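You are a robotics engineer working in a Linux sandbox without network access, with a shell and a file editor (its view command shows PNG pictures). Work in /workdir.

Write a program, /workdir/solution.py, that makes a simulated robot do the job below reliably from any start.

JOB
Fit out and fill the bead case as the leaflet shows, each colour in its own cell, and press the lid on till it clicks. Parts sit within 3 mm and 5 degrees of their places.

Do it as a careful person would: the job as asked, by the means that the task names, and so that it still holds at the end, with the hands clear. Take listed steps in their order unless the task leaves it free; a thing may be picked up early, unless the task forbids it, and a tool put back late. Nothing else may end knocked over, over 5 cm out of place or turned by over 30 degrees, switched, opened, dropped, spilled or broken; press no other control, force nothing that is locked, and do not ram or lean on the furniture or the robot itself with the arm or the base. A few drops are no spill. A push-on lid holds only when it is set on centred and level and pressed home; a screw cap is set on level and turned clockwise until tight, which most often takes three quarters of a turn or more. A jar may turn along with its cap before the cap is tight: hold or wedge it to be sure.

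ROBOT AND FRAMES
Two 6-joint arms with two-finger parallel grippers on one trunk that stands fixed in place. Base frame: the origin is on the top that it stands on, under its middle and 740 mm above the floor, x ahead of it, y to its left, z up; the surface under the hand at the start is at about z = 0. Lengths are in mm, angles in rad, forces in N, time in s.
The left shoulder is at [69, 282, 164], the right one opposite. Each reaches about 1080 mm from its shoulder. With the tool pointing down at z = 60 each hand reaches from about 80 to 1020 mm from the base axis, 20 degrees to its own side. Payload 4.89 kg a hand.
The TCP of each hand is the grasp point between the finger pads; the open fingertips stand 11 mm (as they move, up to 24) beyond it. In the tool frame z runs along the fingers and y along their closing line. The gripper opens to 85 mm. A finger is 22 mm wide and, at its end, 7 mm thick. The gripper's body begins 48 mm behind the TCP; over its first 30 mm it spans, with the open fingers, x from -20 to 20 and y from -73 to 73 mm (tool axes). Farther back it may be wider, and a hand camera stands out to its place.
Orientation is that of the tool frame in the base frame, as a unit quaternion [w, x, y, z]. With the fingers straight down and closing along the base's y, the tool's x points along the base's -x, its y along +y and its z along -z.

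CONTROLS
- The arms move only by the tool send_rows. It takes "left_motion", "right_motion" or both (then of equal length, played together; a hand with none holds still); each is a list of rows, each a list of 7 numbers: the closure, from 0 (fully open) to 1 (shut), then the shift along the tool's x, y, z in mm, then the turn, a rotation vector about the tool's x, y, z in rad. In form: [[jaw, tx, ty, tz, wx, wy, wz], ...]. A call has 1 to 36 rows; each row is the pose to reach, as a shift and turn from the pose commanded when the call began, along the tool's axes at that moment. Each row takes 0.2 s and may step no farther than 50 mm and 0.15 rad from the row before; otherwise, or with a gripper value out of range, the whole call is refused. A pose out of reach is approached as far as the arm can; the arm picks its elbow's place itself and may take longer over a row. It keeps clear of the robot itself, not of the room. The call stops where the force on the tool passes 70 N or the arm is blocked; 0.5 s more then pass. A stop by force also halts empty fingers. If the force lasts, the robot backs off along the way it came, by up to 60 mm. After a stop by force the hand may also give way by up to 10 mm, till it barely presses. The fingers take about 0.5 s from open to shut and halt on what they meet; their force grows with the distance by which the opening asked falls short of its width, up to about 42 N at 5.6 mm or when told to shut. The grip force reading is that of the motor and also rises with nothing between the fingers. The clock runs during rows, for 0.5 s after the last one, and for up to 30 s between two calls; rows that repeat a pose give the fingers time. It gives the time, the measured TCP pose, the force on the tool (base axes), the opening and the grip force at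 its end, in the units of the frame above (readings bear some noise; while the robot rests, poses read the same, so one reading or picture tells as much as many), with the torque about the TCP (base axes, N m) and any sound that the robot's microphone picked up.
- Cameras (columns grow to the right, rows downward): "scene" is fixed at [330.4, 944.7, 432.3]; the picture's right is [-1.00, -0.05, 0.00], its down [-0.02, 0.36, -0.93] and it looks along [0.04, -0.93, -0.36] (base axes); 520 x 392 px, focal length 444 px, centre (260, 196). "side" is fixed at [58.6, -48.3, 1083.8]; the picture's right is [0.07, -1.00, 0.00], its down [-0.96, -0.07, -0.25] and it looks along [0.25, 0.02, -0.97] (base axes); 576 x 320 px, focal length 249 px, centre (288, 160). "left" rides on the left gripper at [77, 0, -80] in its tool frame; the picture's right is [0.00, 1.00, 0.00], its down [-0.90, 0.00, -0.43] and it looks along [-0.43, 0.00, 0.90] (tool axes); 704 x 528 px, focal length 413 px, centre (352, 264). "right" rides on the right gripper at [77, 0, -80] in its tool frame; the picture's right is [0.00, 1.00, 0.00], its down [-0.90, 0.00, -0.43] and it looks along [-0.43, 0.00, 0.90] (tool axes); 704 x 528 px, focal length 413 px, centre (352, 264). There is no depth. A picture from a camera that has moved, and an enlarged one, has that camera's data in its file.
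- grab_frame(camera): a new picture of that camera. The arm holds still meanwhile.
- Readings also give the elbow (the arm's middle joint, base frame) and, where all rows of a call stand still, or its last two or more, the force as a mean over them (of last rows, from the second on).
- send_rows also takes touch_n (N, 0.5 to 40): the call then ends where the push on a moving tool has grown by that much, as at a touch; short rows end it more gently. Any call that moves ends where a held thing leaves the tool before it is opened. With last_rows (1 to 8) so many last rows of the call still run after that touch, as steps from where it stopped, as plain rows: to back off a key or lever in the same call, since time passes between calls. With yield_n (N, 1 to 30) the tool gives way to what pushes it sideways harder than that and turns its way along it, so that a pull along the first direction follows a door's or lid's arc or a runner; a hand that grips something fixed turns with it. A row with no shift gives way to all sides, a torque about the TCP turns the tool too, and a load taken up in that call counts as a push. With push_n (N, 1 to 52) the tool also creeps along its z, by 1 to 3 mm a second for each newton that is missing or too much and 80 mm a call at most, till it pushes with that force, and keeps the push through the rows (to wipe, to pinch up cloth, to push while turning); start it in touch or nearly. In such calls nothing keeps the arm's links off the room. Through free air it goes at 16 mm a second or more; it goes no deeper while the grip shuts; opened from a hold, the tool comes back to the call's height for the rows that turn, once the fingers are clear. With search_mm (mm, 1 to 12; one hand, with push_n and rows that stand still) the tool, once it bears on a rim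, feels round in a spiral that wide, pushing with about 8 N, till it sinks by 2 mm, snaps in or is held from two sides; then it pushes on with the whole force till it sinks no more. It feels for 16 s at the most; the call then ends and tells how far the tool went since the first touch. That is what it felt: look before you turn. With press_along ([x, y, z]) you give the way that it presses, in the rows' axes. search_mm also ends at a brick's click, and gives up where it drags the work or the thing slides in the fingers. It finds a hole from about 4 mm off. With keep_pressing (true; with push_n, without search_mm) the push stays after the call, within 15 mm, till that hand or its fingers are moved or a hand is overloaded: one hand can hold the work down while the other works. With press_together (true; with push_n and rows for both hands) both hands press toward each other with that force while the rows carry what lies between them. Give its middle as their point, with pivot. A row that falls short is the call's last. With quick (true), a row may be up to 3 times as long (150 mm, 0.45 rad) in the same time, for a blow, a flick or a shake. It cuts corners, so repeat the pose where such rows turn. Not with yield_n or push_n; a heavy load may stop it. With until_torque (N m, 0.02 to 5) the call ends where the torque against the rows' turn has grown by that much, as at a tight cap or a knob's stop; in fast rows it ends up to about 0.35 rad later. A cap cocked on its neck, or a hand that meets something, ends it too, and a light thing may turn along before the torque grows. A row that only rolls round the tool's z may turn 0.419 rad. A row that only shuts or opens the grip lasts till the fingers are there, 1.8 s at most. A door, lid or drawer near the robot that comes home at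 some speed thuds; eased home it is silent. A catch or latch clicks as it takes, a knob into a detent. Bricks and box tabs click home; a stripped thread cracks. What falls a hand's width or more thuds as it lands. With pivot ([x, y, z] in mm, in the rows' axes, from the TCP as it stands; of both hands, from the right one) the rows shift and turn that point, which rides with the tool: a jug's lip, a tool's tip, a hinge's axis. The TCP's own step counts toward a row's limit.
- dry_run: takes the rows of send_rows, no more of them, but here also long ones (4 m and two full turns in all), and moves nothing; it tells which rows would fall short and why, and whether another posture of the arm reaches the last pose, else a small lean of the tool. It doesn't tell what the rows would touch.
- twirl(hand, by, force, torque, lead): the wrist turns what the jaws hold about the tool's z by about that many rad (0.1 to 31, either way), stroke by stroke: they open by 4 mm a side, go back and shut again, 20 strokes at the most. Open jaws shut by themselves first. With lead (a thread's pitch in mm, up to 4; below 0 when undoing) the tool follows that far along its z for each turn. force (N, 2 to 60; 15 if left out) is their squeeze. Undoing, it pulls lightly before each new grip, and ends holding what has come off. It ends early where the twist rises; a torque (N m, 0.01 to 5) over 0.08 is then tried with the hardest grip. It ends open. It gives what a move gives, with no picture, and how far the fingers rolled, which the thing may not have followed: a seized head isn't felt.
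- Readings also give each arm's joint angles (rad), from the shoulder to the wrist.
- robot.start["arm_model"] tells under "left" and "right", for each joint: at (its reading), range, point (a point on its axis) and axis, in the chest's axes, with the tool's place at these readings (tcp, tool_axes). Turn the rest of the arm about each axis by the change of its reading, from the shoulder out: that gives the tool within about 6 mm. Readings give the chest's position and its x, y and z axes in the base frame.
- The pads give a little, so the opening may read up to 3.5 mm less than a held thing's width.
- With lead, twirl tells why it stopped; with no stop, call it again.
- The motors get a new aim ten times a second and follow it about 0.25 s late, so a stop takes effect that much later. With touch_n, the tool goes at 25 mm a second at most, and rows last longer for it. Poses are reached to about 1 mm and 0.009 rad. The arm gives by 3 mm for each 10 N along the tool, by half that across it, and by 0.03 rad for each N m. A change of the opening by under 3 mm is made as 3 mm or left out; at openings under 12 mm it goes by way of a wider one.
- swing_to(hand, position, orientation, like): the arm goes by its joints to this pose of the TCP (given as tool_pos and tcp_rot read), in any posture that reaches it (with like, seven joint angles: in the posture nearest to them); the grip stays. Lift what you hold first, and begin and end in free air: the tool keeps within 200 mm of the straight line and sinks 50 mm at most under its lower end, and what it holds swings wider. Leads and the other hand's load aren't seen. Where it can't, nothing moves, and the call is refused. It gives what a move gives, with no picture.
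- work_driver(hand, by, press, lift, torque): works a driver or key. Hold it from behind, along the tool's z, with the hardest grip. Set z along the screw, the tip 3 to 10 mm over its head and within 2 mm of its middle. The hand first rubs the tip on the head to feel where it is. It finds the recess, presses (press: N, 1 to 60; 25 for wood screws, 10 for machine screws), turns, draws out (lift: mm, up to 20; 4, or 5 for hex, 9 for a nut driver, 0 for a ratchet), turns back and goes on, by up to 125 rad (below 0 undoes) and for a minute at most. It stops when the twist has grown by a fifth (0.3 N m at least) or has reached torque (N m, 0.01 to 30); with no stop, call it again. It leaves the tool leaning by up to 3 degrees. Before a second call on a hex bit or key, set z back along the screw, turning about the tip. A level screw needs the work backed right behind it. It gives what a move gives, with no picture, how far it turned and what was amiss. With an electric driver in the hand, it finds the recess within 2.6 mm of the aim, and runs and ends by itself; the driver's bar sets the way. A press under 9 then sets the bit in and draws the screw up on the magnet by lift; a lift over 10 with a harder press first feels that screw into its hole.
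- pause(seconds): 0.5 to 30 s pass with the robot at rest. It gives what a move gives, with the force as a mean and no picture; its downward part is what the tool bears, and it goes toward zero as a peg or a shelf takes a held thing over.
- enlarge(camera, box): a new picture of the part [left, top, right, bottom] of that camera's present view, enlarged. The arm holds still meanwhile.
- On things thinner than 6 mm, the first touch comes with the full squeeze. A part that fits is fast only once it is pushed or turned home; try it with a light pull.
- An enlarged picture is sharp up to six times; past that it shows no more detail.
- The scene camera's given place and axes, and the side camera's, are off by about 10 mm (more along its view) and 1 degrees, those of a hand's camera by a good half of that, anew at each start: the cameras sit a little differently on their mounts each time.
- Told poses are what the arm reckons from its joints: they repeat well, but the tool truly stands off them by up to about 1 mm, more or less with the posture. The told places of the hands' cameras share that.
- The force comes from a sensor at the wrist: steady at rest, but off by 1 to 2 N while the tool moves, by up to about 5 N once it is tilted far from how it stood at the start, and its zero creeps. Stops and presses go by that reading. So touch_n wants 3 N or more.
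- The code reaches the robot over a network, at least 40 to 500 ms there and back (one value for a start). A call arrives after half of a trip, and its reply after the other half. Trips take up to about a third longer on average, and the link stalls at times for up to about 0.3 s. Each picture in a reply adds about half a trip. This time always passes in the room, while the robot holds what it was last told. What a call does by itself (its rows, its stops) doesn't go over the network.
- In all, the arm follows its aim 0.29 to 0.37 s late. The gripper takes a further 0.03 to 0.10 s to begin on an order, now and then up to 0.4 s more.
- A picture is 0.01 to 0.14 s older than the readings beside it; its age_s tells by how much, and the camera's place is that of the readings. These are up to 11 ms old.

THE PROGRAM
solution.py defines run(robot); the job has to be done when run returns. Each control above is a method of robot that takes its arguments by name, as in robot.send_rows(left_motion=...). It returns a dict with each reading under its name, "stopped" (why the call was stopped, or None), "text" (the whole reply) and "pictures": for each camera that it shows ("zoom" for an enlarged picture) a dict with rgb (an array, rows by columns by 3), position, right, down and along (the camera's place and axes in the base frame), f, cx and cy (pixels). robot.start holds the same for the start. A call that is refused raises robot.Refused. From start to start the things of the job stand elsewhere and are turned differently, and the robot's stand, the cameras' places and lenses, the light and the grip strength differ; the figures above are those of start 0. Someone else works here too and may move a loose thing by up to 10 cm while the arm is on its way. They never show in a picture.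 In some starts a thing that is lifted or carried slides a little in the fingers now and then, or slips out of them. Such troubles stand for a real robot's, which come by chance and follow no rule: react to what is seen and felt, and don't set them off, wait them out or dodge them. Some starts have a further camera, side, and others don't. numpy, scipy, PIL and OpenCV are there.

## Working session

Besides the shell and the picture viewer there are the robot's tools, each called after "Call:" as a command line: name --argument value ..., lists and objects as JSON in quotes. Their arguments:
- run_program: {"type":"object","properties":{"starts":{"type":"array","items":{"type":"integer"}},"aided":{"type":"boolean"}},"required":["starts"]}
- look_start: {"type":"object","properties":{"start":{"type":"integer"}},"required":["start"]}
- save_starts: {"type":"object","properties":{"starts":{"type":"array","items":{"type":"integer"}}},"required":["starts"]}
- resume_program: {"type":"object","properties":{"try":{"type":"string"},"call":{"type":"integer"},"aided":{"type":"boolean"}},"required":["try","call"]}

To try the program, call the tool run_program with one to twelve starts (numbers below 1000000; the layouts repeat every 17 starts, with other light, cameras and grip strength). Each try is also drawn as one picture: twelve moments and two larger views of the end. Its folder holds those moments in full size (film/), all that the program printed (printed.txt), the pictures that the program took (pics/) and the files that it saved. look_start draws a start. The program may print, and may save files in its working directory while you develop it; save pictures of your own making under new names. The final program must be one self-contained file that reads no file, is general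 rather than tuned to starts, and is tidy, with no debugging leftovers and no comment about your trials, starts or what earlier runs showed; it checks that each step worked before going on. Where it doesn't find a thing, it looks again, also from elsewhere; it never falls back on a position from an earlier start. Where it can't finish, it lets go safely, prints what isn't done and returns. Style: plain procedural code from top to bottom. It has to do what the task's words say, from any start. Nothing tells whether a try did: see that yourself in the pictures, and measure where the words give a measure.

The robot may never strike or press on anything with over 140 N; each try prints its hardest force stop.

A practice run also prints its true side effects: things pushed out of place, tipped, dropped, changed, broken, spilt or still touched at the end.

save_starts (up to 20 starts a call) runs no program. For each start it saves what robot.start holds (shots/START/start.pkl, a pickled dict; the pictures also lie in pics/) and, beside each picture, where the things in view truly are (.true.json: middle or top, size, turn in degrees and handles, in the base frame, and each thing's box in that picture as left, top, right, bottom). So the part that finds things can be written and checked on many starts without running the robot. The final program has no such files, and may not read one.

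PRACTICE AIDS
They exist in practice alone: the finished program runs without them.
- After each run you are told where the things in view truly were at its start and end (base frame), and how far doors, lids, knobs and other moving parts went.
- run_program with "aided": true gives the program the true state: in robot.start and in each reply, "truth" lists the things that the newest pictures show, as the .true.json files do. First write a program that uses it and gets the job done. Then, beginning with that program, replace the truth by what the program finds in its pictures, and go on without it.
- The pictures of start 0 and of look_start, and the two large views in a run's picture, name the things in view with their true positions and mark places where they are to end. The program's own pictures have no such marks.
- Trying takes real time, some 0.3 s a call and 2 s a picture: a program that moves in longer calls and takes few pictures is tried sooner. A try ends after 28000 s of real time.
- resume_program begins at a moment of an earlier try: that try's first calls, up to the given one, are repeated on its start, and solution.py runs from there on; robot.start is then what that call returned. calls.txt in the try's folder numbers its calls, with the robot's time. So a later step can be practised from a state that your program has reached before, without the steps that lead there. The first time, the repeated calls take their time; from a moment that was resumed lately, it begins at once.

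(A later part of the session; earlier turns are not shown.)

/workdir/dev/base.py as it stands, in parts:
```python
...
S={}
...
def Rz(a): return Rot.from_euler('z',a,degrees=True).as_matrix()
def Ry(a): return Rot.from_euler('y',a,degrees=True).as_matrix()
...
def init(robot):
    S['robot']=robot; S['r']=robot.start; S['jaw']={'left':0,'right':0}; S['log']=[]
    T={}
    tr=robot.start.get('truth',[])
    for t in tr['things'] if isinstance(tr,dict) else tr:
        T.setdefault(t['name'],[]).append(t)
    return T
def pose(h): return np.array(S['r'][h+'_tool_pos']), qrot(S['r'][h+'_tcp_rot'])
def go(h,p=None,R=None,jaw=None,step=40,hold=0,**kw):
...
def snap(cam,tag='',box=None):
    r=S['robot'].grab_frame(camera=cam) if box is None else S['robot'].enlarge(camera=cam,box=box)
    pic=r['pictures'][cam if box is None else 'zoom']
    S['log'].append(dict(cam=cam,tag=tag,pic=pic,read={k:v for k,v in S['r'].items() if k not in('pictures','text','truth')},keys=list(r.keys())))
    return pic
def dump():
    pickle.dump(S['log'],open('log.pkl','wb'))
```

Call:
run_program --starts '[0]' --aided true

```text
start 0: the program ran to its end; ended at 80 s after 51 calls; force stops 0; side effects: none; picture: runs/005_start0/film.png
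truly, at the start (base frame, mm): bead case middle [312.0, 92.0, 26.0], turned -90.0 degrees; long divider middle [466.0, 330.0, 19.0], turned -84.0 degrees; long divider middle [433.0, 327.0, 19.0], turned -84.0 degrees; short divider middle [334.0, 315.0, 19.0], turned -84.0 degrees; short divider middle [367.0, 319.0, 19.0], turned -84.0 degrees; short divider middle [400.0, 323.0, 19.0], turned -84.0 degrees; bead pot middle [243.0, -83.0, 21.0], turned -36.0 degrees; bead pot middle [438.0, 51.0, 21.0], turned -8.0 degrees; bead pot middle [113.0, 104.0, 21.0], turned -166.0 degrees; bead pot middle [125.0, -151.0, 21.0], turned 176.0 degrees; bead pot middle [208.0, 402.0, 21.0], turned 128.0 degrees; bead pot middle [163.0, -10.0, 21.0], turned -161.0 degrees; bead pot middle [464.0, -30.0, 21.0], turned 177.0 degrees; bead pot middle [160.0, 319.0, 21.0], turned -61.0 degrees; clip box middle [164.0, 248.0, 20.0], turned -15.0 degrees; case lid middle [393.0, -203.0, 19.0], turned -77.0 degrees
truly, at the end (base frame, mm): bead case middle [312.0, 92.0, 26.0], turned -90.0 degrees; long divider middle [466.0, 330.0, 19.0], turned -84.0 degrees; long divider middle [433.0, 327.0, 19.0], turned -84.0 degrees; short divider middle [334.0, 315.0, 19.0], turned -84.0 degrees; short divider middle [367.0, 319.0, 19.0], turned -84.0 degrees; short divider middle [400.0, 323.0, 19.0], turned -84.0 degrees; bead pot middle [243.0, -83.0, 21.0], turned -36.0 degrees; bead pot middle [438.0, 51.0, 21.0], turned -8.0 degrees; bead pot middle [113.0, 104.0, 21.0], turned -166.0 degrees; bead pot middle [125.0, -151.0, 21.0], turned 176.0 degrees; bead pot middle [208.0, 402.0, 21.0], turned 128.0 degrees; bead pot middle [163.0, -10.0, 21.0], turned -161.0 degrees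; bead pot middle [464.0, -30.0, 21.0], turned 177.0 degrees; bead pot middle [160.0, 319.0, 21.0], turned -61.0 degrees; clip box middle [164.0, 248.0, 20.0], turned -15.0 degrees; case lid middle [393.0, -203.0, 19.0], turned -77.0 degrees
```

```bash
cd /workdir; cat > dev/ortho.py <<'EOF'
import pickle, sys, numpy as np, cv2
from scipy.spatial.transform import Rotation as Rot
from PIL import Image
MOUNT={'left':np.r_[0.997,-0.894,17.539,np.radians([-0.482,-0.247,-0.292])],'right':np.r_[5.436,3.049,-2.473,np.radians([-0.303,0.463,-0.729])]}
def camera(l,m=None):
    p=l['pic']; h=l['cam']
    if m is None: m=MOUNT[h]
    C=np.array([p['right'],p['down'],p['along']]).T
    u,_,vt=np.linalg.svd(C); C=u@vt
    s,c=0.43,np.sqrt(1-0.43**2)
    M=np.array([[0,1,0],[-c,0,-s],[-s,0,c]]).T
    R=C@M.T
    pos=np.array(l['read'][h+'_tool_pos'])+R@np.array([77,0,-80])
    return pos+C@m[:3], C@Rot.from_rotvec(m[3:6]).as_matrix()
def ortho(l,O,U,V,ur,vr,sc=8,grid=10,gain=1.0,m=None):
    pos,C=camera(l,m); p=l['pic']
    u=np.arange(ur[0],ur[1],1/sc); v=np.arange(vr[1],vr[0],-1/sc)
    P=np.array(O)+u[None,:,None]*np.array(U)+v[:,None,None]*np.array(V)
    q=(P-pos)@C
    x=q[...,0]/q[...,2]*p['f']+p['cx']-0.5; y=q[...,1]/q[...,2]*p['f']+p['cy']-0.5
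    im=cv2.remap(p['rgb'],x.astype(np.float32),y.astype(np.float32),cv2.INTER_CUBIC)
    im=(255*np.clip(im/255.,0,1)**(1/gain)).astype(np.uint8).copy()
    ov=im.copy()
    for g in np.arange(np.ceil(ur[0]/grid)*grid,ur[1],grid):
        X=int(round((g-ur[0])*sc)); cv2.line(ov,(X,0),(X,im.shape[0]),(255,255,0),1); cv2.putText(im,f'{g:g}',(X+2,12),0,0.4,(255,255,0));cv2.putText(ov,f'{g:g}',(X+2,12),0,0.4,(255,255,0))
    for g in np.arange(np.ceil(vr[0]/grid)*grid,vr[1],grid):
        Y=int(round((vr[1]-g)*sc)); cv2.line(ov,(0,Y),(im.shape[1],Y),(255,255,0),1); cv2.putText(im,f'{g:g}',(2,Y-2),0,0.4,(255,255,0));cv2.putText(ov,f'{g:g}',(2,Y-2),0,0.4,(255,255,0))
    return cv2.addWeighted(im,0.65,ov,0.35,0)
def stack(ims,out):
    w=max(i.shape[1] for i in ims)
    Image.fromarray(np.vstack([np.pad(i,((0,4),(0,w-i.shape[1]),(0,0))) for i in ims])).save(out)
EOF
python3 -c "
import pickle
from PIL import Image
L=pickle.load(open('runs/005_start0/log.pkl','rb'))
print([(i,l['tag']) for i,l in enumerate(L)])
im=Image.new('RGB',(440*4,330*4))
for i,l in enumerate(L[:15]): im.paste(Image.fromarray(l['pic']['rgb']).resize((440,330)),((i%4)*440,(i//4)*330))
im.paste(Image.fromarray(L[17]['pic']['rgb']).resize((440,330)),(3*440,3*330))
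im.save('tmp/a.png')
"
```

```text
[(0, 'back'), (1, 'backtop'), (2, 'side'), (3, 'side2'), (4, 'sidetop'), (5, 'short'), (6, 'racktop'), (7, 'long'), (8, 'rackside'), (9, 'x'), (10, 'pot'), (11, 'clip'), (12, 'lid'), (13, 'lidside'), (14, 'lidcorner'), (15, 'grip'), (16, 'gripw'), (17, 'grip'), (18, 'gripw'), (19, 'grip'), (20, 'gripw'), (21, 'grip'), (22, 'gripw')]
```

View /workdir/tmp/a.png

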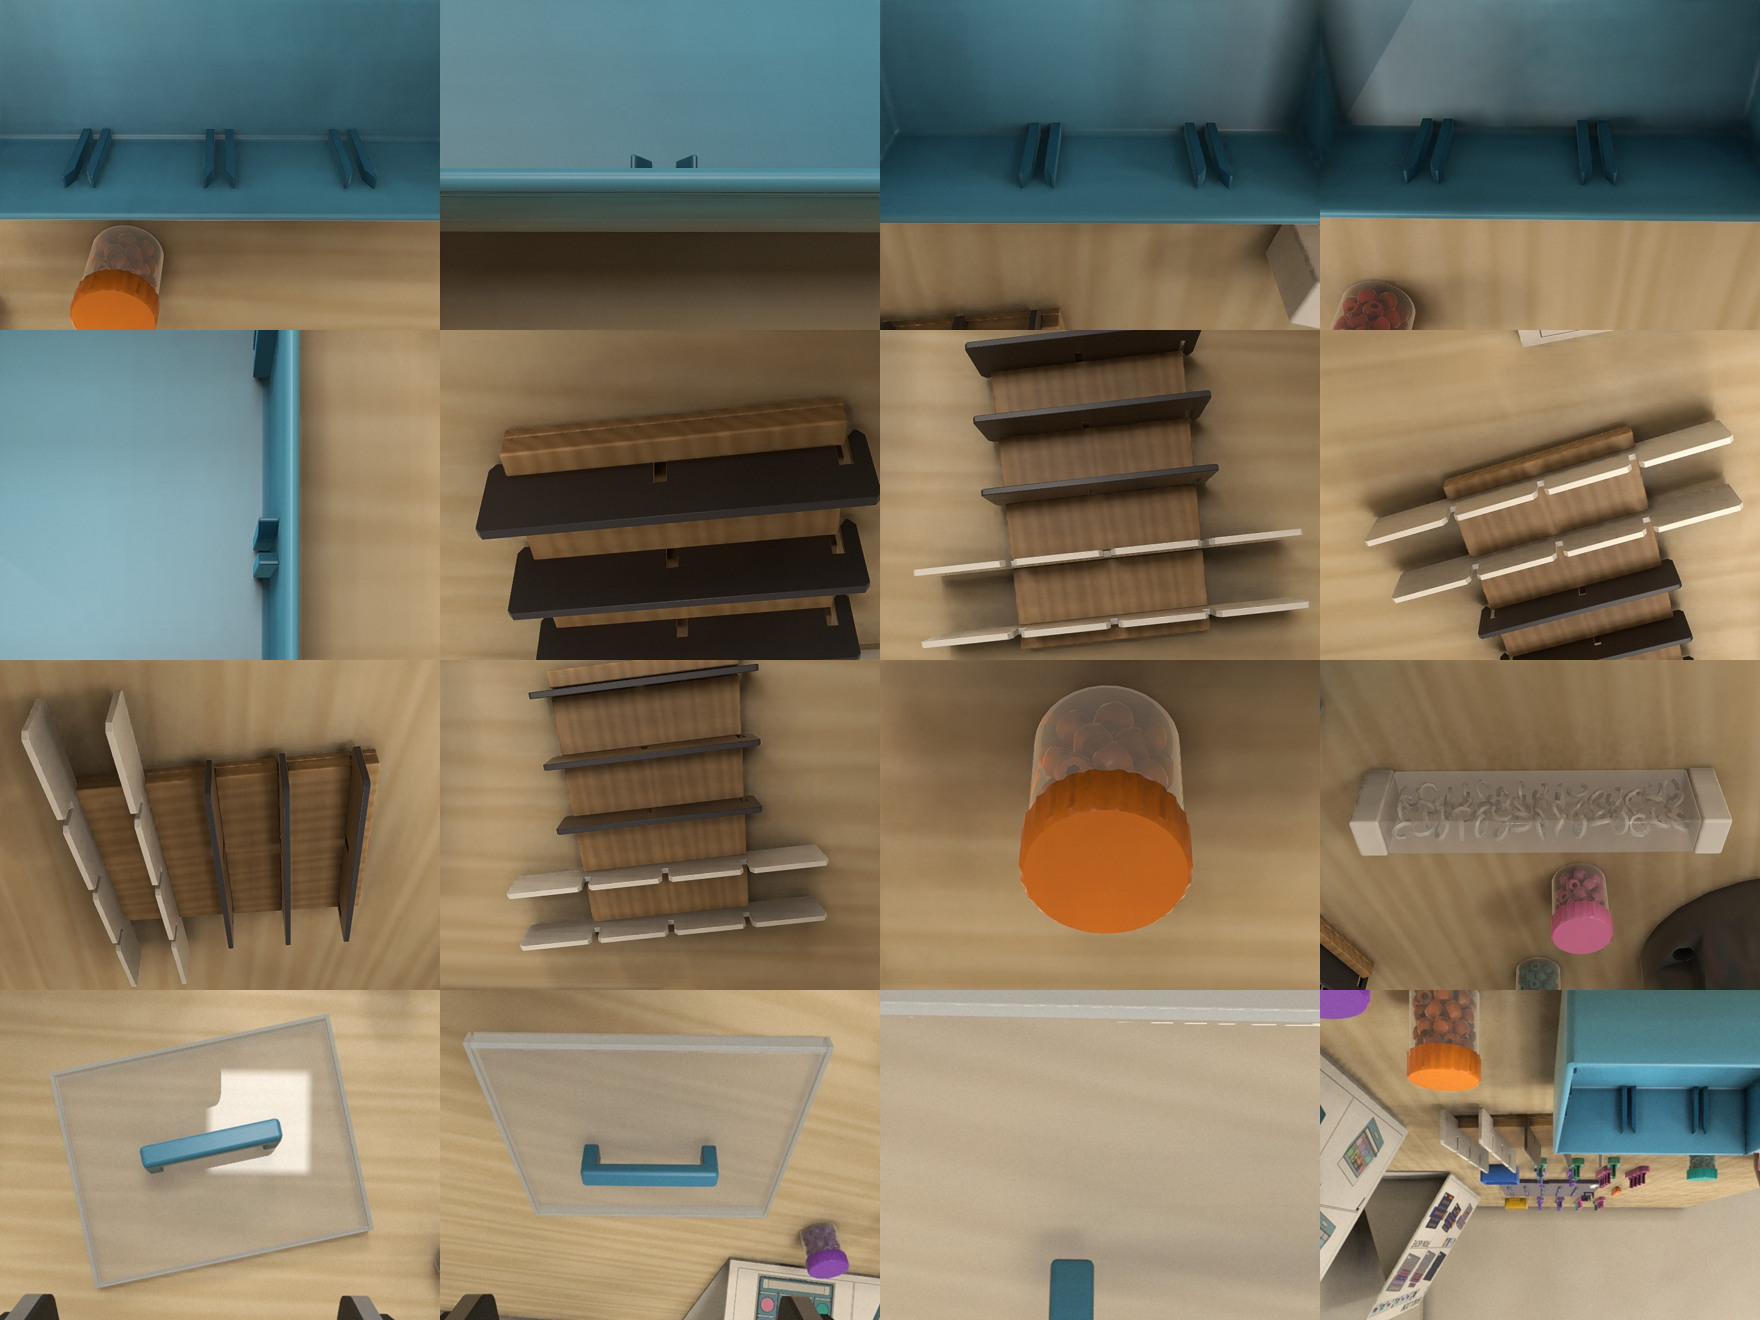

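```bash
cd /workdir; cat > tmp/o.py <<'EOF'
import sys; sys.path.insert(0,'dev')
from ortho import *
L=pickle.load(open('runs/005_start0/log.pkl','rb'))
a=np.radians(-89.87); ex=np.array([np.cos(a),np.sin(a),0]); ey=np.array([-np.sin(a),np.cos(a),0]); ez=np.array([0,0,1.]); c=np.array([312.83,92.34,0])
ims=[ortho(L[0],c+ey*68.5,ex,ez,(-75,75),(-3,56),sc=9,grid=5,gain=1.6),
 ortho(L[2],c-ex*90.5,ey,ez,(-75,75),(-3,56),sc=9,grid=5,gain=1.6),
 ortho(L[3],c+ex*90.5,ey,ez,(-75,75),(-3,56),sc=9,grid=5,gain=1.6)]
stack(ims,'tmp/a.png')
EOF
python3 tmp/o.py
```

```text
(no output)
```

View /workdir/tmp/a.png

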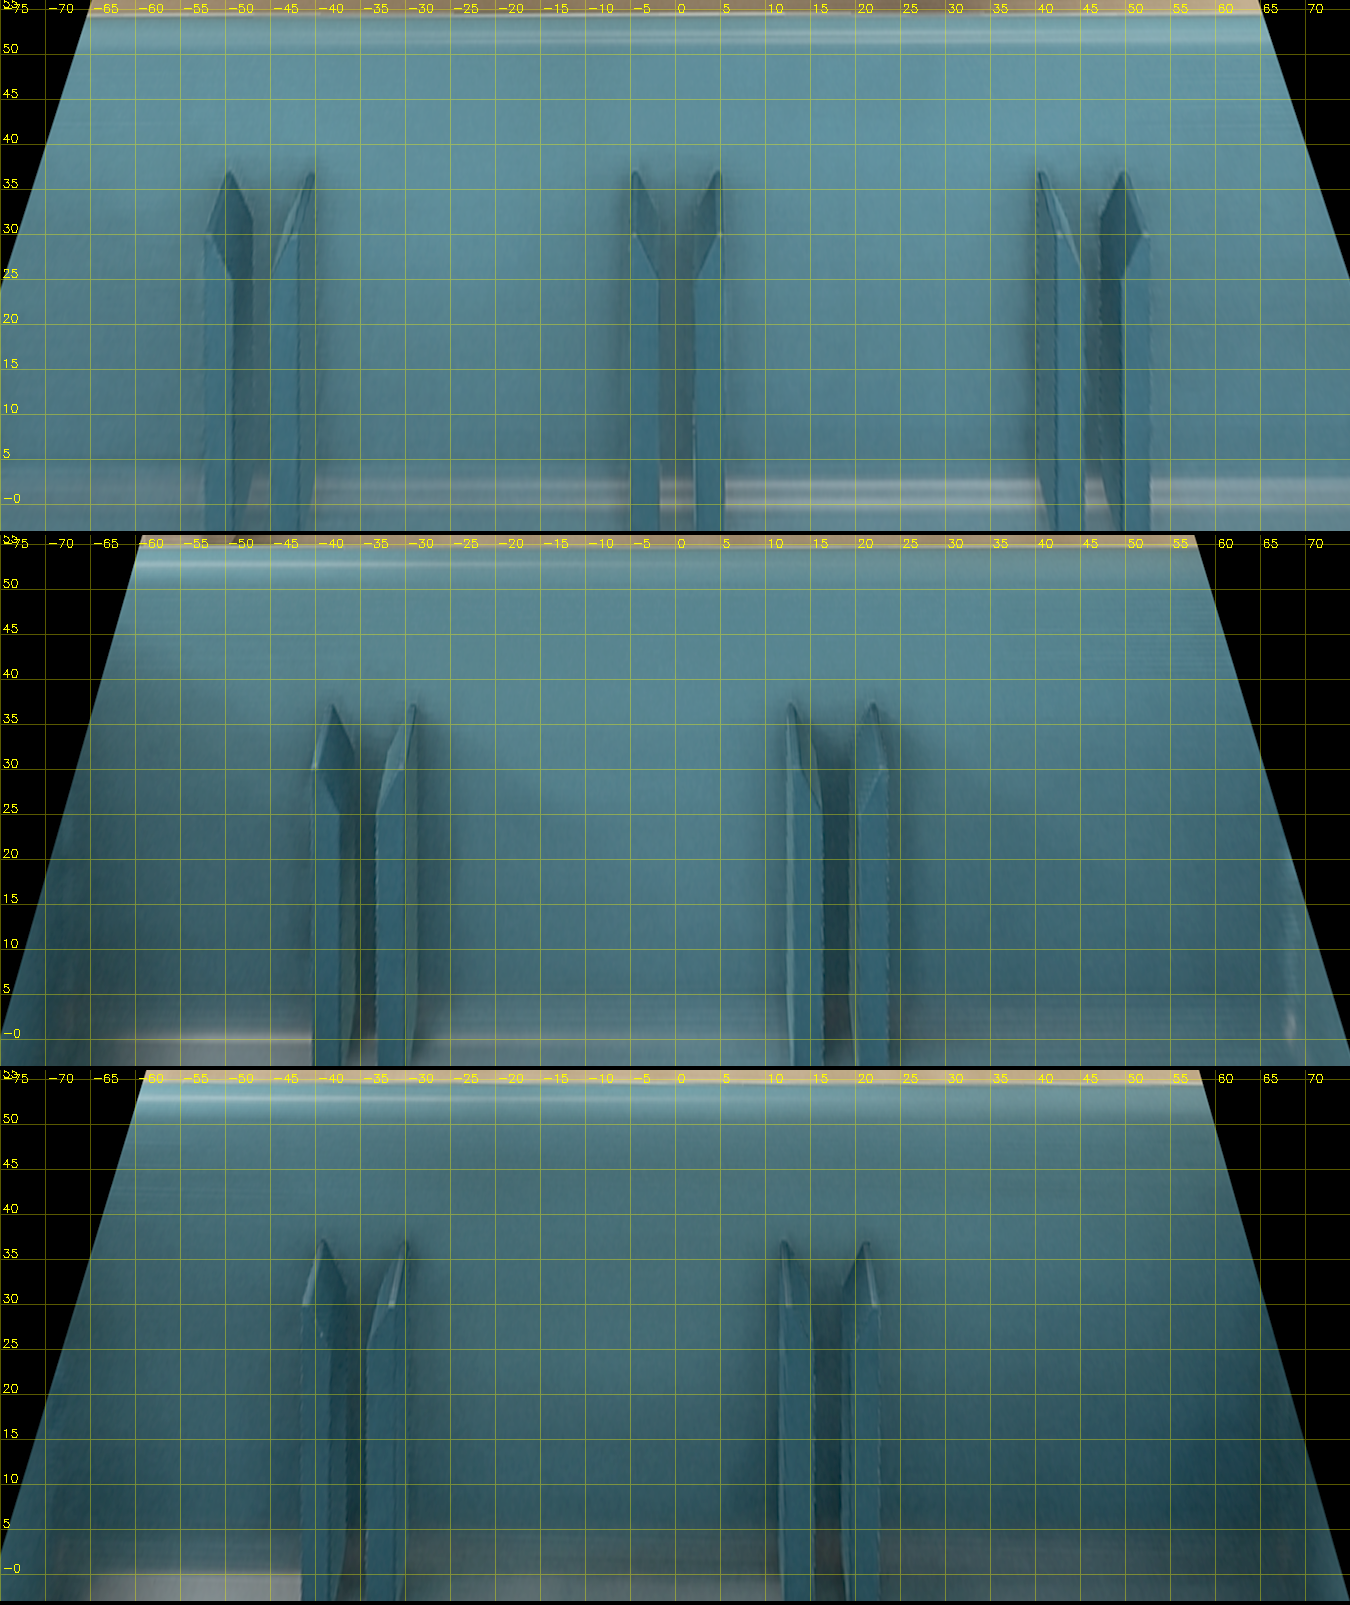

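```bash
cd /workdir; cat > tmp/o.py <<'EOF'
import sys; sys.path.insert(0,'dev')
from ortho import *
L=pickle.load(open('runs/005_start0/log.pkl','rb'))
def fr(c,a):
    a=np.radians(a); return np.array([c[0],c[1],0.]),np.array([np.cos(a),np.sin(a),0]),np.array([-np.sin(a),np.cos(a),0])
ez=np.array([0,0,1.])
c,ex,ey=fr([335,316],-84)
ims=[ortho(L[5],c-ey*1.5,ex,ez,(-62,62),(-3,40),sc=7,grid=5,gain=2.2)]
c,ex,ey=fr([467,330.5],-84)
ims+=[ortho(L[7],c+ey*1.5,ex,ez,(-95,95),(-3,40),sc=7,grid=5,gain=1.)]
c,ex,ey=fr([165,248],-15)
ims+=[ortho(L[11],c-ey*10,ex,ez,(-95,95),(-3,45),sc=7,grid=5,gain=1.)]
c,ex,ey=fr([394,-202],-77)
ims+=[ortho(L[13],c-ey*6,ex,ez,(-60,60),(0,45),sc=7,grid=5,gain=1.)]
ims+=[ortho(L[13],c-ey*74.5,ex,ez,(-100,100),(-5,20),sc=7,grid=5,gain=1.)]
stack(ims,'tmp/a.png')
ims=[ortho(L[12],c+ez*38,ex,ey,(-60,60),(-15,15),sc=8,grid=5,gain=1.),ortho(L[12],c+ez*10,ex,ey,(-105,105),(-82,82),sc=5,grid=10,gain=1.)]
stack(ims,'tmp/b.png')
im=np.array(Image.open('runs/003_start0/pics/004_zoom.png').rotate(180))
Image.fromarray(im[220:440,110:380]).resize((1080,880),Image.BICUBIC).save('tmp/c.png')
EOF
python3 tmp/o.py
```

```text
(no output)
```

View /workdir/tmp/a.png

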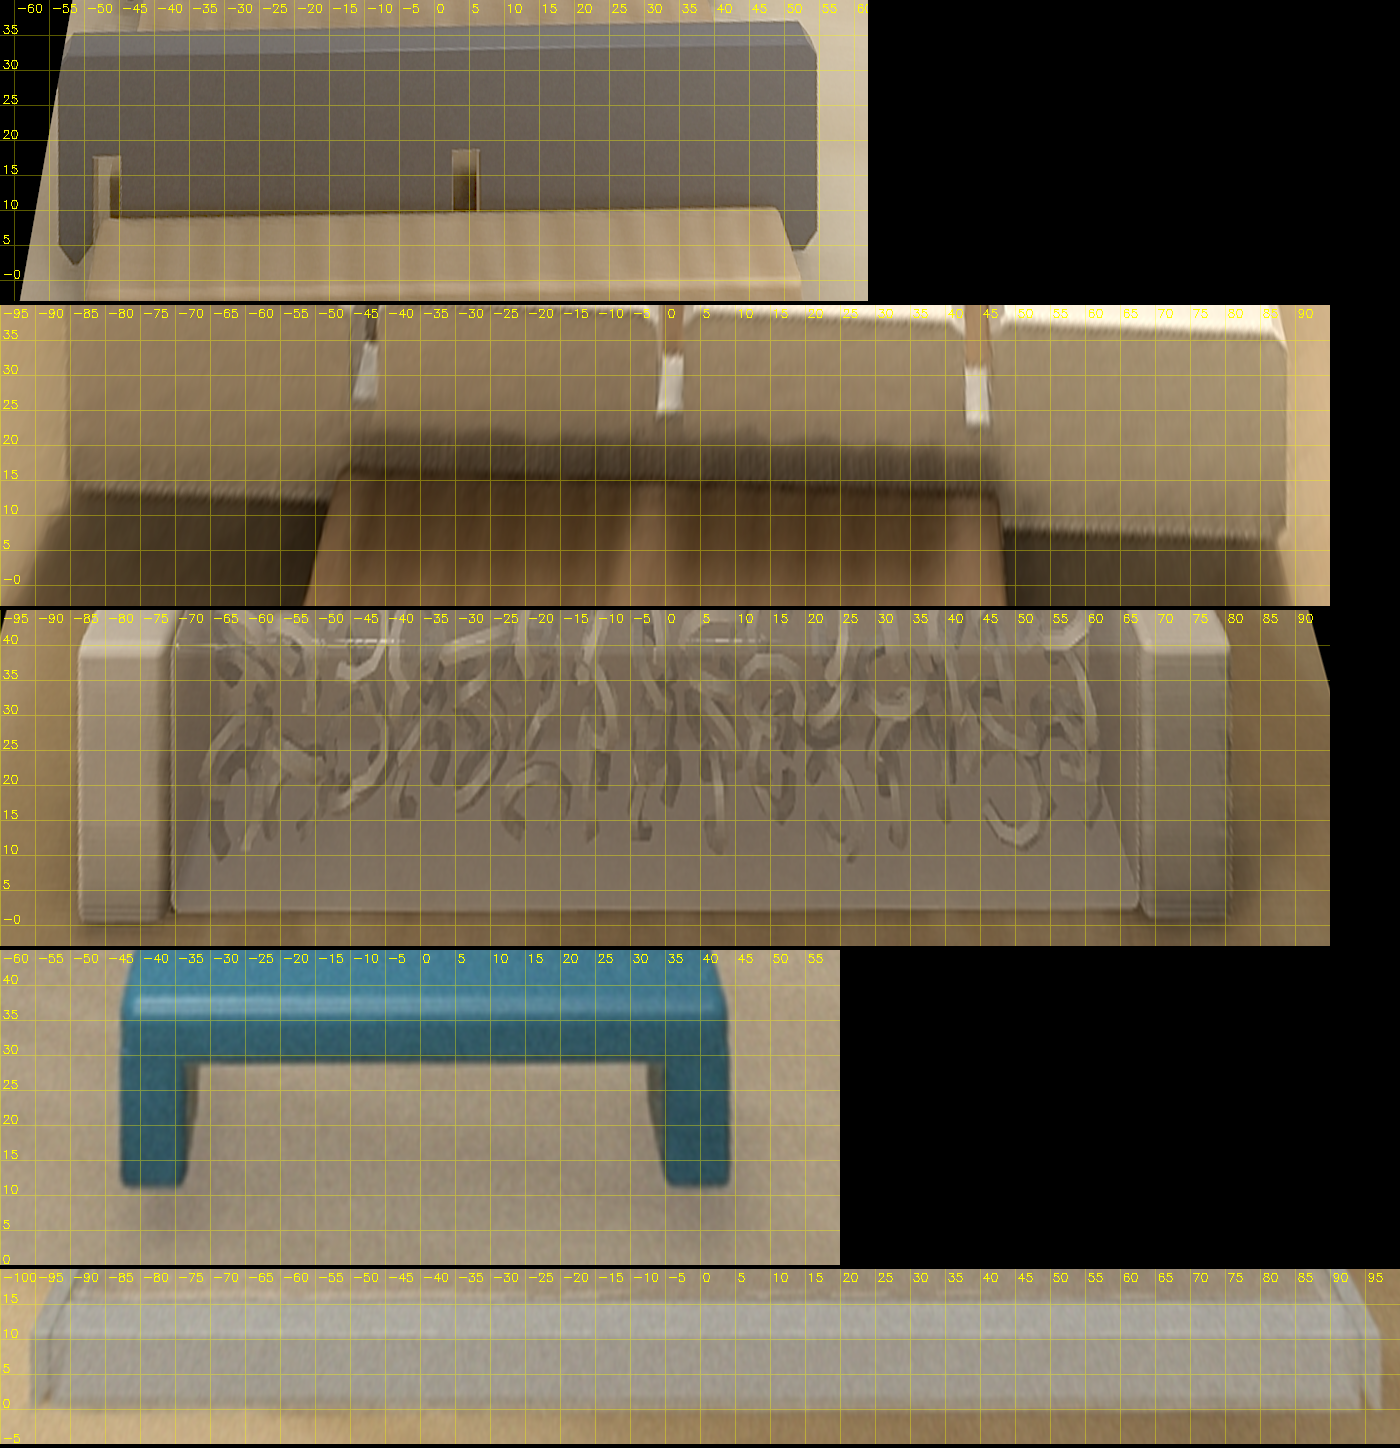

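View /workdir/tmp/b.png

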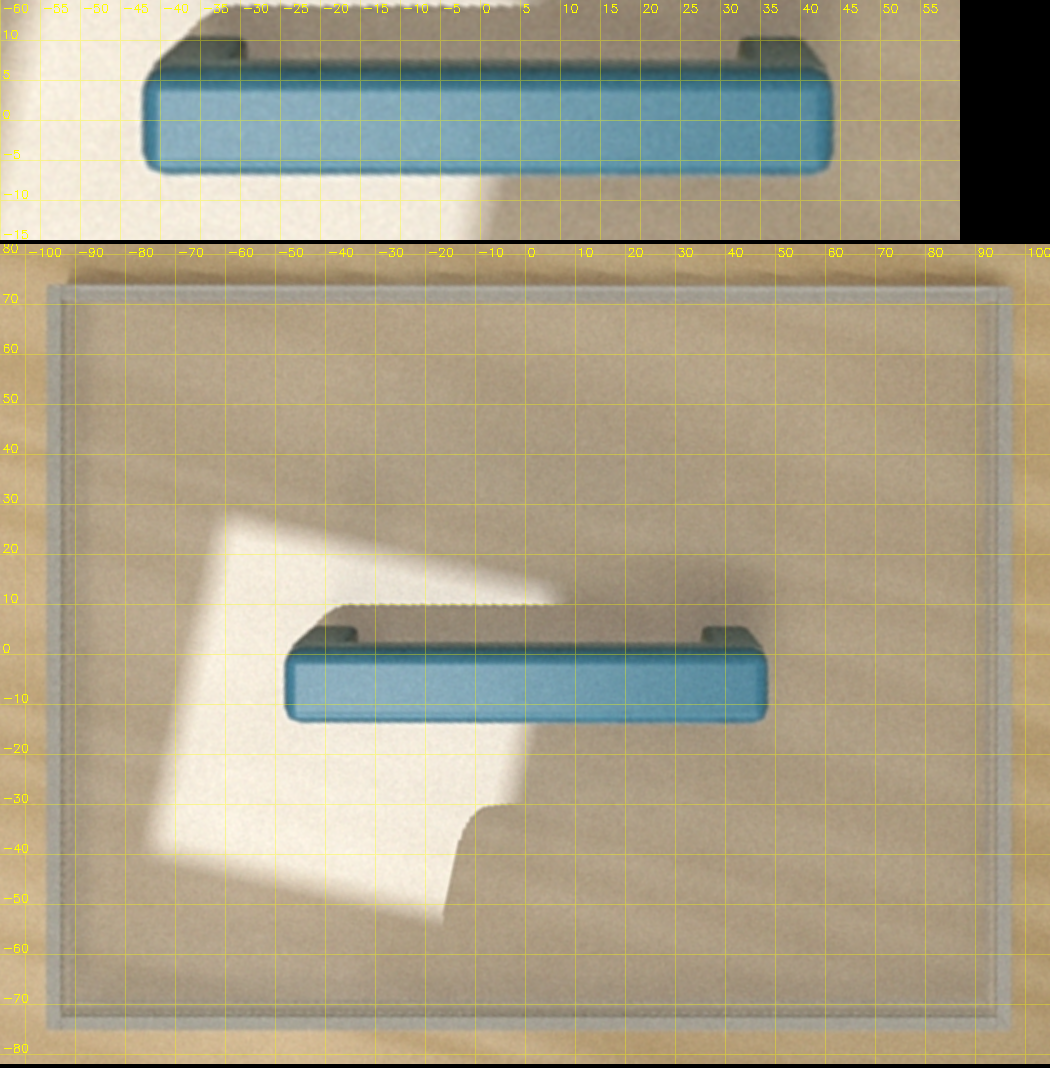

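View /workdir/tmp/c.png

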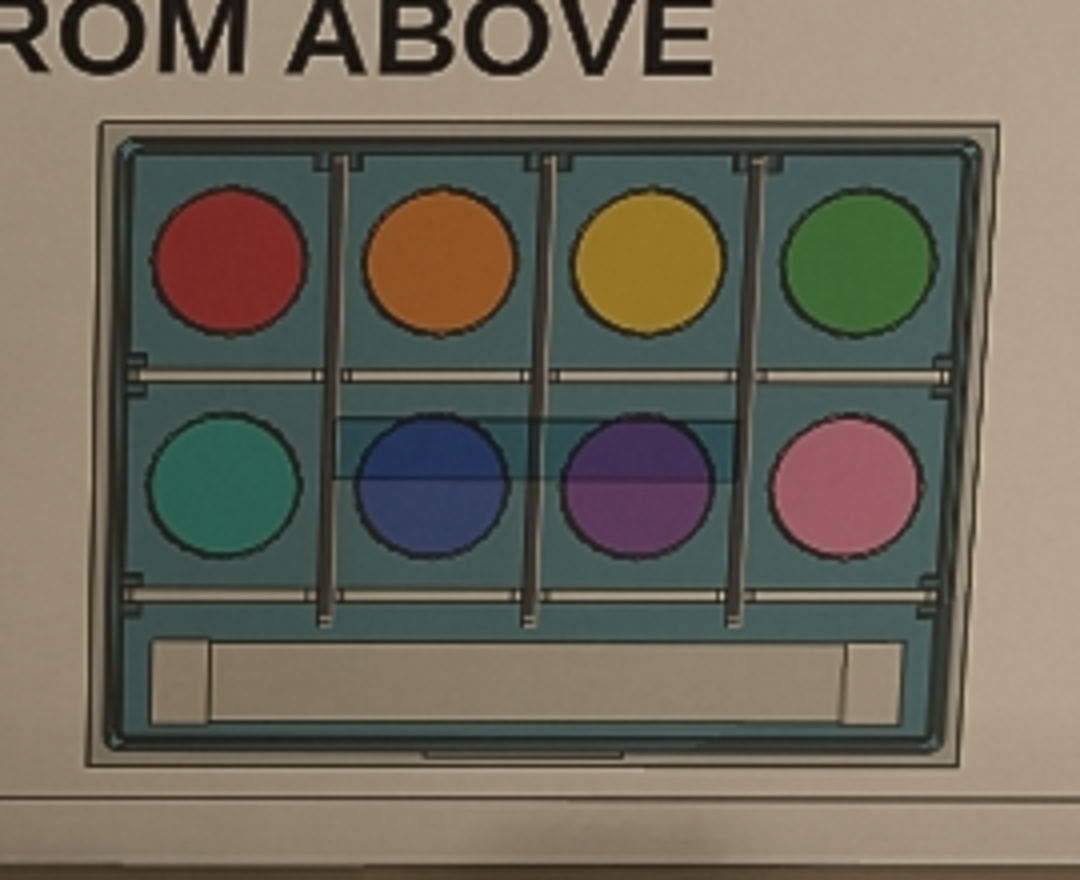

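```bash
cd /workdir; python3 -c "
import cv2, numpy as np
src=np.float32([[101,122],[999,124],[958,767],[87,766]]); dst=np.float32([[-96.5,74.5],[96.5,74.5],[96.5,-74.5],[-96.5,-74.5]])
H=cv2.getPerspectiveTransform(src,dst)
P={'red':(230,261),'orange':(440,262),'yellow':(648,263),'green':(858,263),'teal':(224,485),'blue':(432,486),'purple':(638,487),'pink':(846,487),'clipTL':(152,639),'clipBR':(901,726),'long1':(540,376),'long2':(530,596),'shortend':(528,627),'innerTL':(133,154),'innerBR':(925,735),'shortx':(333,376)}
for k,p in P.items(): print(k,cv2.perspectiveTransform(np.float32([[p]]),H).round(1))
"
```

```text
red [[[-68.   43.2]]]
orange [[[-22.6  43. ]]]
yellow [[[22.4 42.9]]]
green [[[67.9 43. ]]]
teal [[[-67.9  -8.3]]]
blue [[[-22.5  -8.5]]]
purple [[[22.6 -8.6]]]
pink [[[68.1 -8.5]]]
clipTL [[[-82.8 -44.4]]]
clipBR [[[ 83.3 -64.7]]]
long1 [[[ 0.1 17. ]]]
long2 [[[ -0.  -34.1]]]
shortend [[[ -0.2 -41.4]]]
innerTL [[[-89.5  67.3]]]
innerBR [[[ 88.7 -66.9]]]
shortx [[[-44.9  16.9]]]
```

```bash
cd /workdir; cat dev/base.py > solution.py; cat >> solution.py <<'EOF'
def run(robot):
    T=init(robot)
    f=open('out.txt','w')
    def P(*a): print(*a,file=f,flush=True)
    def dry(h,p,R):
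        p0,R0=pose(h)
        d = R0.T@(np.array(p)-p0); w = Rot.from_matrix(R0.T@R).as_rotvec()
        r=robot.dry_run(**{h+'_motion':[[0]+list(d)+list(w)]})
        P('DRY',h,p,list(r.keys()),r['text'])
    for h in ('left','right'):
        p,R=pose(h); go(h,[400,p[1],340],D)
    dry('left',[300,100,60],D)
    dry('left',[0,0,60],D)
    dry('left',[100,0,60],D)
    dry('left',[67,280,55],D)
    dry('left',[67,280,55],Rz(90)@D)
    dry('left',[20,176,55],D)
    dry('left',[150,320,55],D)
    dry('right',[67,280,55],D)
    dry('left',[400,-257,330],D)
    dry('left',[400,100,-30],D)
    go('left',[400,50,200],Rz(-90)@Ry(-90)@D)
    go('right',[400,0,300],Rz(90)@Ry(25.5)@D)
    for j in (0,0.5,0.6,0.8,1):
        go('left',jaw=j,hold=3); snap('right','grip',box=[176,60,528,324]); snap('right','gripw')
    go('right',[400,-250,330],D)
    go('left',[300,200,250],D)
    R=Rz(180)@Ry(-10)@D
    go('left',[300,200,250],Rz(-90)@D)
    go('left',[230,0,250],Rz(-175)@Ry(-10)@D); snap('left','mast')
    go('left',[230,150,200],Rz(-140)@Ry(-25)@D); snap('left','mast')
    go('left',[300,200,250],Rz(-90)@D)
    go('left',[200,150,100],D,hold=2)
    for ax in range(3):
      for d in (0.3,0.3,0.3,0.5,0.5,1,1,-0.3,-0.3,-0.3,-0.5,-0.5,-1,-1):
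        row=[1,0,0,0,0,0,0]; row[1+ax]=d
        r=robot.send_rows(left_motion=[row]*2); S['r']=r
        P(ax,d,r['left_tool_pos'],r['left_tcp_rot'],r['left_contact_force'])
    for d in (0.003,0.003,0.003,0.003,-0.003,-0.003,-0.003,-0.003):
        r=robot.send_rows(left_motion=[[1,0,0,0,0,0,d]]*2); S['r']=r
        P('rz',d,r['left_tool_pos'],r['left_tcp_rot'],r['left_contact_force'])
    for j in (1,0.8,0.6,0.3,0):
        go('left',[190,130,45],D,jaw=j,hold=3)
        r=go('left',[190,130,0],D,touch_n=3,step=3)
        P('touch',j,r['left_tool_pos'],r['left_contact_force'],r['left_opening'],r['stopped'],r['time_s'])
        r=robot.pause(seconds=0.5); S['r']=r
        P('     ',r['left_tool_pos'],r['left_contact_force'])
        for k in range(2):
            r=robot.send_rows(left_motion=[[j,0,0,1.5,0,0,0]]*3); S['r']=r
            P('     ',r['left_tool_pos'],r['left_contact_force'])
    P(r['text'])
    go('left',[190,130,145],D,jaw=j,hold=3)
    dump()
EOF
```

```text
(no output)
```

Call:
run_program --starts '[0]'

```text
start 0: the program ran to its end; ended at 144 s after 114 calls; force stops 0; side effects: none; picture: runs/006_start0/film.png
truly, at the start (base frame, mm): bead case middle [312.0, 92.0, 26.0], turned -90.0 degrees; long divider middle [466.0, 330.0, 19.0], turned -84.0 degrees; long divider middle [433.0, 327.0, 19.0], turned -84.0 degrees; short divider middle [334.0, 315.0, 19.0], turned -84.0 degrees; short divider middle [367.0, 319.0, 19.0], turned -84.0 degrees; short divider middle [400.0, 323.0, 19.0], turned -84.0 degrees; bead pot middle [243.0, -83.0, 21.0], turned -36.0 degrees; bead pot middle [438.0, 51.0, 21.0], turned -8.0 degrees; bead pot middle [113.0, 104.0, 21.0], turned -166.0 degrees; bead pot middle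 [125.0, -151.0, 21.0], turned 176.0 degrees; bead pot middle [208.0, 402.0, 21.0], turned 128.0 degrees; bead pot middle [163.0, -10.0, 21.0], turned -161.0 degrees; bead pot middle [464.0, -30.0, 21.0], turned 177.0 degrees; bead pot middle [160.0, 319.0, 21.0], turned -61.0 degrees; clip box middle [164.0, 248.0, 20.0], turned -15.0 degrees; case lid middle [393.0, -203.0, 19.0], turned -77.0 degrees
truly, at the end (base frame, mm): bead case middle [312.0, 92.0, 26.0], turned -90.0 degrees; long divider middle [466.0, 330.0, 19.0], turned -84.0 degrees; long divider middle [433.0, 327.0, 19.0], turned -84.0 degrees; short divider middle [334.0, 315.0, 19.0], turned -84.0 degrees; short divider middle [367.0, 319.0, 19.0], turned -84.0 degrees; short divider middle [400.0, 323.0, 19.0], turned -84.0 degrees; bead pot middle [243.0, -83.0, 21.0], turned -36.0 degrees; bead pot middle [438.0, 51.0, 21.0], turned -8.0 degrees; bead pot middle [113.0, 104.0, 21.0], turned -166.0 degrees; bead pot middle [125.0, -151.0, 21.0], turned 176.0 degrees; bead pot middle [208.0, 402.0, 21.0], turned 128.0 degrees; bead pot middle [163.0, -10.0, 21.0], turned -161.0 degrees; bead pot middle [464.0, -30.0, 21.0], turned 177.0 degrees; bead pot middle [160.0, 319.0, 21.0], turned -61.0 degrees; clip box middle [164.0, 248.0, 20.0], turned -15.0 degrees; case lid middle [393.0, -203.0, 19.0], turned -77.0 degrees
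```

```bash
cd /workdir; cut -c1-420 runs/006_start0/out.txt | grep -v "^right\|^chest"; cat > tmp/o.py <<'EOF'
import sys; sys.path.insert(0,'dev')
from ortho import *
L=pickle.load(open('runs/006_start0/log.pkl','rb'))
def qrot(q): return Rot.from_quat([q[1],q[2],q[3],q[0]]).as_matrix()
ims=[]
for i in (0,4,8):
    l=L[i]; R=qrot(l['read']['left_tcp_rot']); p=np.array(l['read']['left_tool_pos'])
    ims.append(ortho(l,p-R[:,0]*11,R[:,1],R[:,2],(-75,75),(-35,30),sc=8,grid=5,gain=2.0))
stack(ims,'tmp/a.png')
Image.fromarray(np.hstack([L[10]['pic']['rgb'],L[11]['pic']['rgb']])).save('tmp/b.png')
EOF
python3 tmp/o.py
```

```text
DRY left [300, 100, 60] ['stopped', 'text', 'every row is in reach', 'pictures'] every row is in reach
DRY left [0, 0, 60] ['stopped', 'text', 'left hand would fall short', 'pictures'] left hand would fall short: row 1 (row 1: the arm would meet the robot's body; short by 66.0 mm and 0.0 rad; no clear posture reaches the last pose from here)
DRY left [100, 0, 60] ['stopped', 'text', 'every row is in reach', 'pictures'] every row is in reach
DRY left [67, 280, 55] ['stopped', 'text', 'left hand would fall short', 'pictures'] left hand would fall short: row 1 (row 1: the arm would meet the robot's body; short by 161.0 mm and 0.0 rad; no clear posture reaches the last pose from here)
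DRY left [67, 280, 55] ['stopped', 'text', 'left hand would fall short', 'pictures'] left hand would fall short: row 1 (row 1: the arm would meet the robot's body; short by 179.0 mm and 0.646 rad; no clear posture reaches the last pose from here; it does with the tool turned by [0.0, -0.524, 0.0] rad about the base axes)
DRY left [20, 176, 55] ['stopped', 'text', 'every row is in reach', 'pictures'] every row is in reach
DRY left [150, 320, 55] ['stopped', 'text', 'left hand would fall short', 'pictures'] left hand would fall short: row 1 (row 1: the arm would meet the robot's body; short by 120.0 mm and 0.0 rad; no clear posture reaches the last pose from here)
DRY right [67, 280, 55] ['stopped', 'text', 'right hand would fall short', 'pictures'] right hand would fall short: row 1 (row 1: the arm would meet the other arm; short by 169.0 mm and 0.0 rad; no clear posture reaches the last pose from here)
DRY left [400, -257, 330] ['stopped', 'text', 'left hand would fall short', 'pictures'] left hand would fall short: row 1 (row 1: the arm would meet the other arm; short by 82.0 mm and 0.0 rad; no clear posture reaches the last pose from here; it does with the tool turned by [-0.524, 0.0, 0.0] rad about the base axes)
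DRY left [400, 100, -30] ['stopped', 'text', 'every row is in reach', 'pictures'] every row is in reach
0 0.3 [199.2, 150.4, 99.8] [-0.001, 0.002, 1.0, 0.003] [0.6, 0.4, 0.4]
0 0.3 [199.2, 150.4, 99.8] [-0.001, 0.002, 1.0, 0.003] [0.8, 0.3, 0.4]
0 0.3 [198.0, 150.2, 100.0] [-0.001, 0.002, 1.0, 0.003] [0.5, -0.1, 0.5]
0 0.5 [198.1, 150.2, 100.0] [-0.001, 0.002, 1.0, 0.003] [0.7, 0.1, 0.2]
0 0.5 [197.0, 150.1, 99.8] [-0.001, 0.002, 1.0, 0.003] [0.5, -0.1, 0.3]
0 1 [196.0, 150.2, 99.9] [-0.001, 0.002, 1.0, 0.003] [0.6, 0.1, 0.3]
0 1 [195.3, 150.8, 99.7] [-0.001, 0.002, 1.0, 0.003] [0.7, -0.1, 0.4]
0 -0.3 [195.3, 150.8, 99.7] [-0.001, 0.002, 1.0, 0.003] [0.7, -0.2, 0.2]
0 -0.3 [196.2, 150.9, 99.7] [-0.001, 0.002, 1.0, 0.003] [0.6, -0.2, 0.1]
0 -0.3 [196.2, 150.9, 99.7] [-0.001, 0.002, 1.0, 0.003] [0.7, 0.0, 0.2]
0 -0.5 [196.2, 150.9, 99.7] [-0.001, 0.002, 1.0, 0.003] [0.7, -0.1, -0.1]
0 -0.5 [197.2, 150.8, 99.8] [-0.001, 0.002, 1.0, 0.003] [0.5, 0.1, 0.3]
0 -1 [198.2, 151.1, 99.7] [-0.001, 0.002, 1.0, 0.003] [0.4, -0.1, 0.0]
0 -1 [199.4, 151.0, 99.5] [-0.001, 0.002, 1.0, 0.003] [0.1, -0.3, 0.0]
1 0.3 [199.4, 151.0, 99.4] [-0.001, 0.002, 1.0, 0.003] [0.1, -0.2, -0.1]
1 0.3 [199.4, 151.0, 99.4] [-0.001, 0.002, 1.0, 0.003] [0.1, -0.3, 0.1]
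1 0.3 [199.4, 151.0, 99.4] [-0.001, 0.002, 1.0, 0.003] [0.2, -0.3, 0.1]
1 0.5 [199.2, 151.9, 99.6] [-0.001, 0.002, 1.0, 0.003] [0.2, -0.3, 0.4]
1 0.5 [199.2, 151.9, 99.6] [-0.001, 0.002, 1.0, 0.003] [0.3, -0.3, 0.2]
1 1 [199.3, 153.8, 99.4] [-0.001, 0.002, 1.0, 0.003] [0.2, -0.4, 0.0]
1 1 [199.1, 154.7, 99.4] [-0.001, 0.002, 1.0, 0.003] [0.4, -0.5, 0.1]
1 -0.3 [199.1, 154.7, 99.4] [-0.001, 0.002, 1.0, 0.003] [0.2, -0.8, 0.1]
1 -0.3 [199.2, 153.7, 99.2] [-0.001, 0.002, 1.0, 0.003] [0.2, -0.4, 0.1]
1 -0.3 [199.2, 153.7, 99.2] [-0.001, 0.002, 1.0, 0.003] [0.3, -0.5, 0.1]
1 -0.5 [199.2, 153.7, 99.2] [-0.001, 0.002, 1.0, 0.003] [0.4, -0.7, 0.1]
1 -0.5 [199.1, 152.5, 99.3] [-0.001, 0.002, 1.0, 0.003] [0.6, -0.4, -0.1]
1 -1 [199.0, 151.7, 99.2] [-0.001, 0.002, 1.0, 0.003] [0.4, -0.2, 0.2]
1 -1 [199.4, 150.6, 99.3] [-0.001, 0.002, 1.0, 0.003] [0.5, -0.3, 0.1]
2 0.3 [199.4, 150.7, 99.3] [-0.001, 0.002, 1.0, 0.003] [0.4, -0.3, 0.0]
2 0.3 [199.4, 150.7, 99.3] [-0.001, 0.002, 1.0, 0.003] [0.4, -0.2, -0.1]
2 0.3 [199.4, 150.7, 99.3] [-0.001, 0.002, 1.0, 0.003] [0.3, -0.2, 0.1]
2 0.5 [199.1, 150.7, 98.2] [-0.001, 0.002, 1.0, 0.003] [0.6, 0.0, 0.2]
2 0.5 [199.2, 150.7, 98.2] [-0.001, 0.002, 1.0, 0.003] [0.6, 0.0, 0.2]
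2 1 [199.2, 150.5, 96.9] [-0.001, 0.002, 1.0, 0.003] [0.3, -0.1, 0.1]
2 1 [199.2, 150.7, 96.2] [-0.001, 0.002, 1.0, 0.003] [0.3, -0.3, 0.4]
2 -0.3 [199.2, 150.7, 96.2] [-0.001, 0.002, 1.0, 0.003] [0.3, -0.2, 0.3]
2 -0.3 [199.2, 150.7, 96.2] [-0.001, 0.002, 1.0, 0.003] [0.2, -0.3, 0.3]
2 -0.3 [199.2, 150.7, 96.2] [-0.001, 0.002, 1.0, 0.003] [0.3, -0.3, 0.2]
2 -0.5 [199.3, 150.6, 97.1] [-0.001, 0.002, 1.0, 0.003] [0.2, -0.3, 0.2]
2 -0.5 [199.3, 150.6, 97.1] [-0.001, 0.002, 1.0, 0.003] [0.2, -0.1, 0.1]
2 -1 [199.3, 150.8, 98.7] [-0.001, 0.002, 1.0, 0.003] [0.2, -0.3, 0.1]
2 -1 [199.2, 150.4, 99.8] [-0.001, 0.002, 1.0, 0.003] [0.1, -0.2, -0.3]
rz 0.003 [199.1, 150.4, 99.8] [-0.001, 0.002, 1.0, 0.003] [0.0, -0.2, -0.3]
rz 0.003 [199.2, 150.4, 99.8] [-0.001, 0.002, 1.0, 0.003] [-0.1, -0.1, 0.0]
rz 0.003 [199.1, 150.4, 99.8] [-0.001, 0.002, 1.0, 0.003] [0.3, -0.3, 0.0]
rz 0.003 [199.2, 150.4, 99.8] [-0.001, 0.007, 1.0, 0.003] [0.1, -0.2, 0.1]
rz -0.003 [199.1, 150.4, 99.7] [-0.001, 0.006, 1.0, 0.003] [0.0, -0.3, -0.1]
rz -0.003 [199.1, 150.4, 99.7] [-0.001, 0.002, 1.0, 0.003] [0.0, -0.1, 0.1]
rz -0.003 [199.1, 150.4, 99.7] [-0.001, 0.002, 1.0, 0.003] [0.0, 0.1, -0.1]
rz -0.003 [199.1, 150.4, 99.7] [-0.001, 0.002, 1.0, 0.003] [-0.1, -0.2, -0.1]
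touch 1 [190.5, 129.6, 23.8] [-0.1, -0.5, 1.3] 0.0 stopped in row 10 (left hand): the force on the tool changed by as much as was asked; the commanded pose now lies on the row's line, as far along as the tool got 106.7
      [190.5, 129.7, 23.8] [0.2, -0.8, 0.9]
      [190.5, 129.6, 23.8] [-0.6, -0.1, 3.7]
      [190.5, 129.6, 23.8] [-2.1, 1.4, 10.1]
touch 0.8 [190.8, 129.8, 24.0] [0.7, -0.7, 1.5] 16.8 stopped in row 8 (left hand): the force on the tool changed by as much as was asked; the commanded pose now lies on the row's line, as far along as the tool got 114.2
      [190.7, 129.9, 24.0] [0.2, -0.7, 0.9]
      [190.7, 129.8, 23.9] [-0.4, 0.2, 3.8]
      [190.7, 129.7, 23.9] [-1.4, 1.3, 10.0]
touch 0.6 [189.9, 130.1, 23.1] [0.4, -0.7, 1.3] 34.0 stopped in row 9 (left hand): the force on the tool changed by as much as was asked; the commanded pose now lies on the row's line, as far along as the tool got 121.9
      [189.9, 130.1, 23.1] [0.5, -0.5, 0.9]
      [189.9, 130.1, 23.1] [-0.3, 0.0, 3.7]
      [189.9, 130.0, 23.0] [-1.6, 1.2, 9.9]
touch 0.3 [190.0, 129.8, 19.0] [0.3, -0.5, 1.5] 59.1 stopped in row 11 (left hand): the force on the tool changed by as much as was asked; the commanded pose now lies on the row's line, as far along as the tool got 129.8
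      [190.0, 129.8, 19.0] [0.3, -0.3, 1.0]
      [190.0, 129.8, 19.0] [-0.3, 0.0, 3.8]
      [190.0, 129.5, 18.8] [-1.6, 0.5, 9.7]
touch 0 [190.0, 130.2, 10.9] [0.4, 0.6, 2.3] 84.8 stopped in row 13 (left hand): the force on the tool changed by as much as was asked; the commanded pose now lies on the row's line, as far along as the tool got 138.3
      [190.0, 130.1, 11.0] [0.5, 0.4, 1.7]
      [190.0, 130.1, 10.8] [0.0, 0.3, 3.7]
      [190.0, 129.8, 10.6] [-1.1, 1.2, 9.8]
time_s: 142.1
left_tool_pos: [190.0, 129.8, 10.6]
left_tcp_rot: [-0.001, 0.002, 1.0, 0.001]
left_contact_force: [-1.1, 1.2, 9.8]
left_mean force: [-1.23, 0.95, 9.59]
left_moment: [0.01, 0.1, 0.04]
left_opening: 85.5
left_grasp_force: 3.1
left_joint angles: [0.714, -0.031, 0.0, 2.632, 2.599, 1.571, 0.71]
left_elbow: [45.0, 423.0, 588.9]
left joints allow a turn about the tool's z of: [3.665, -2.269]
```

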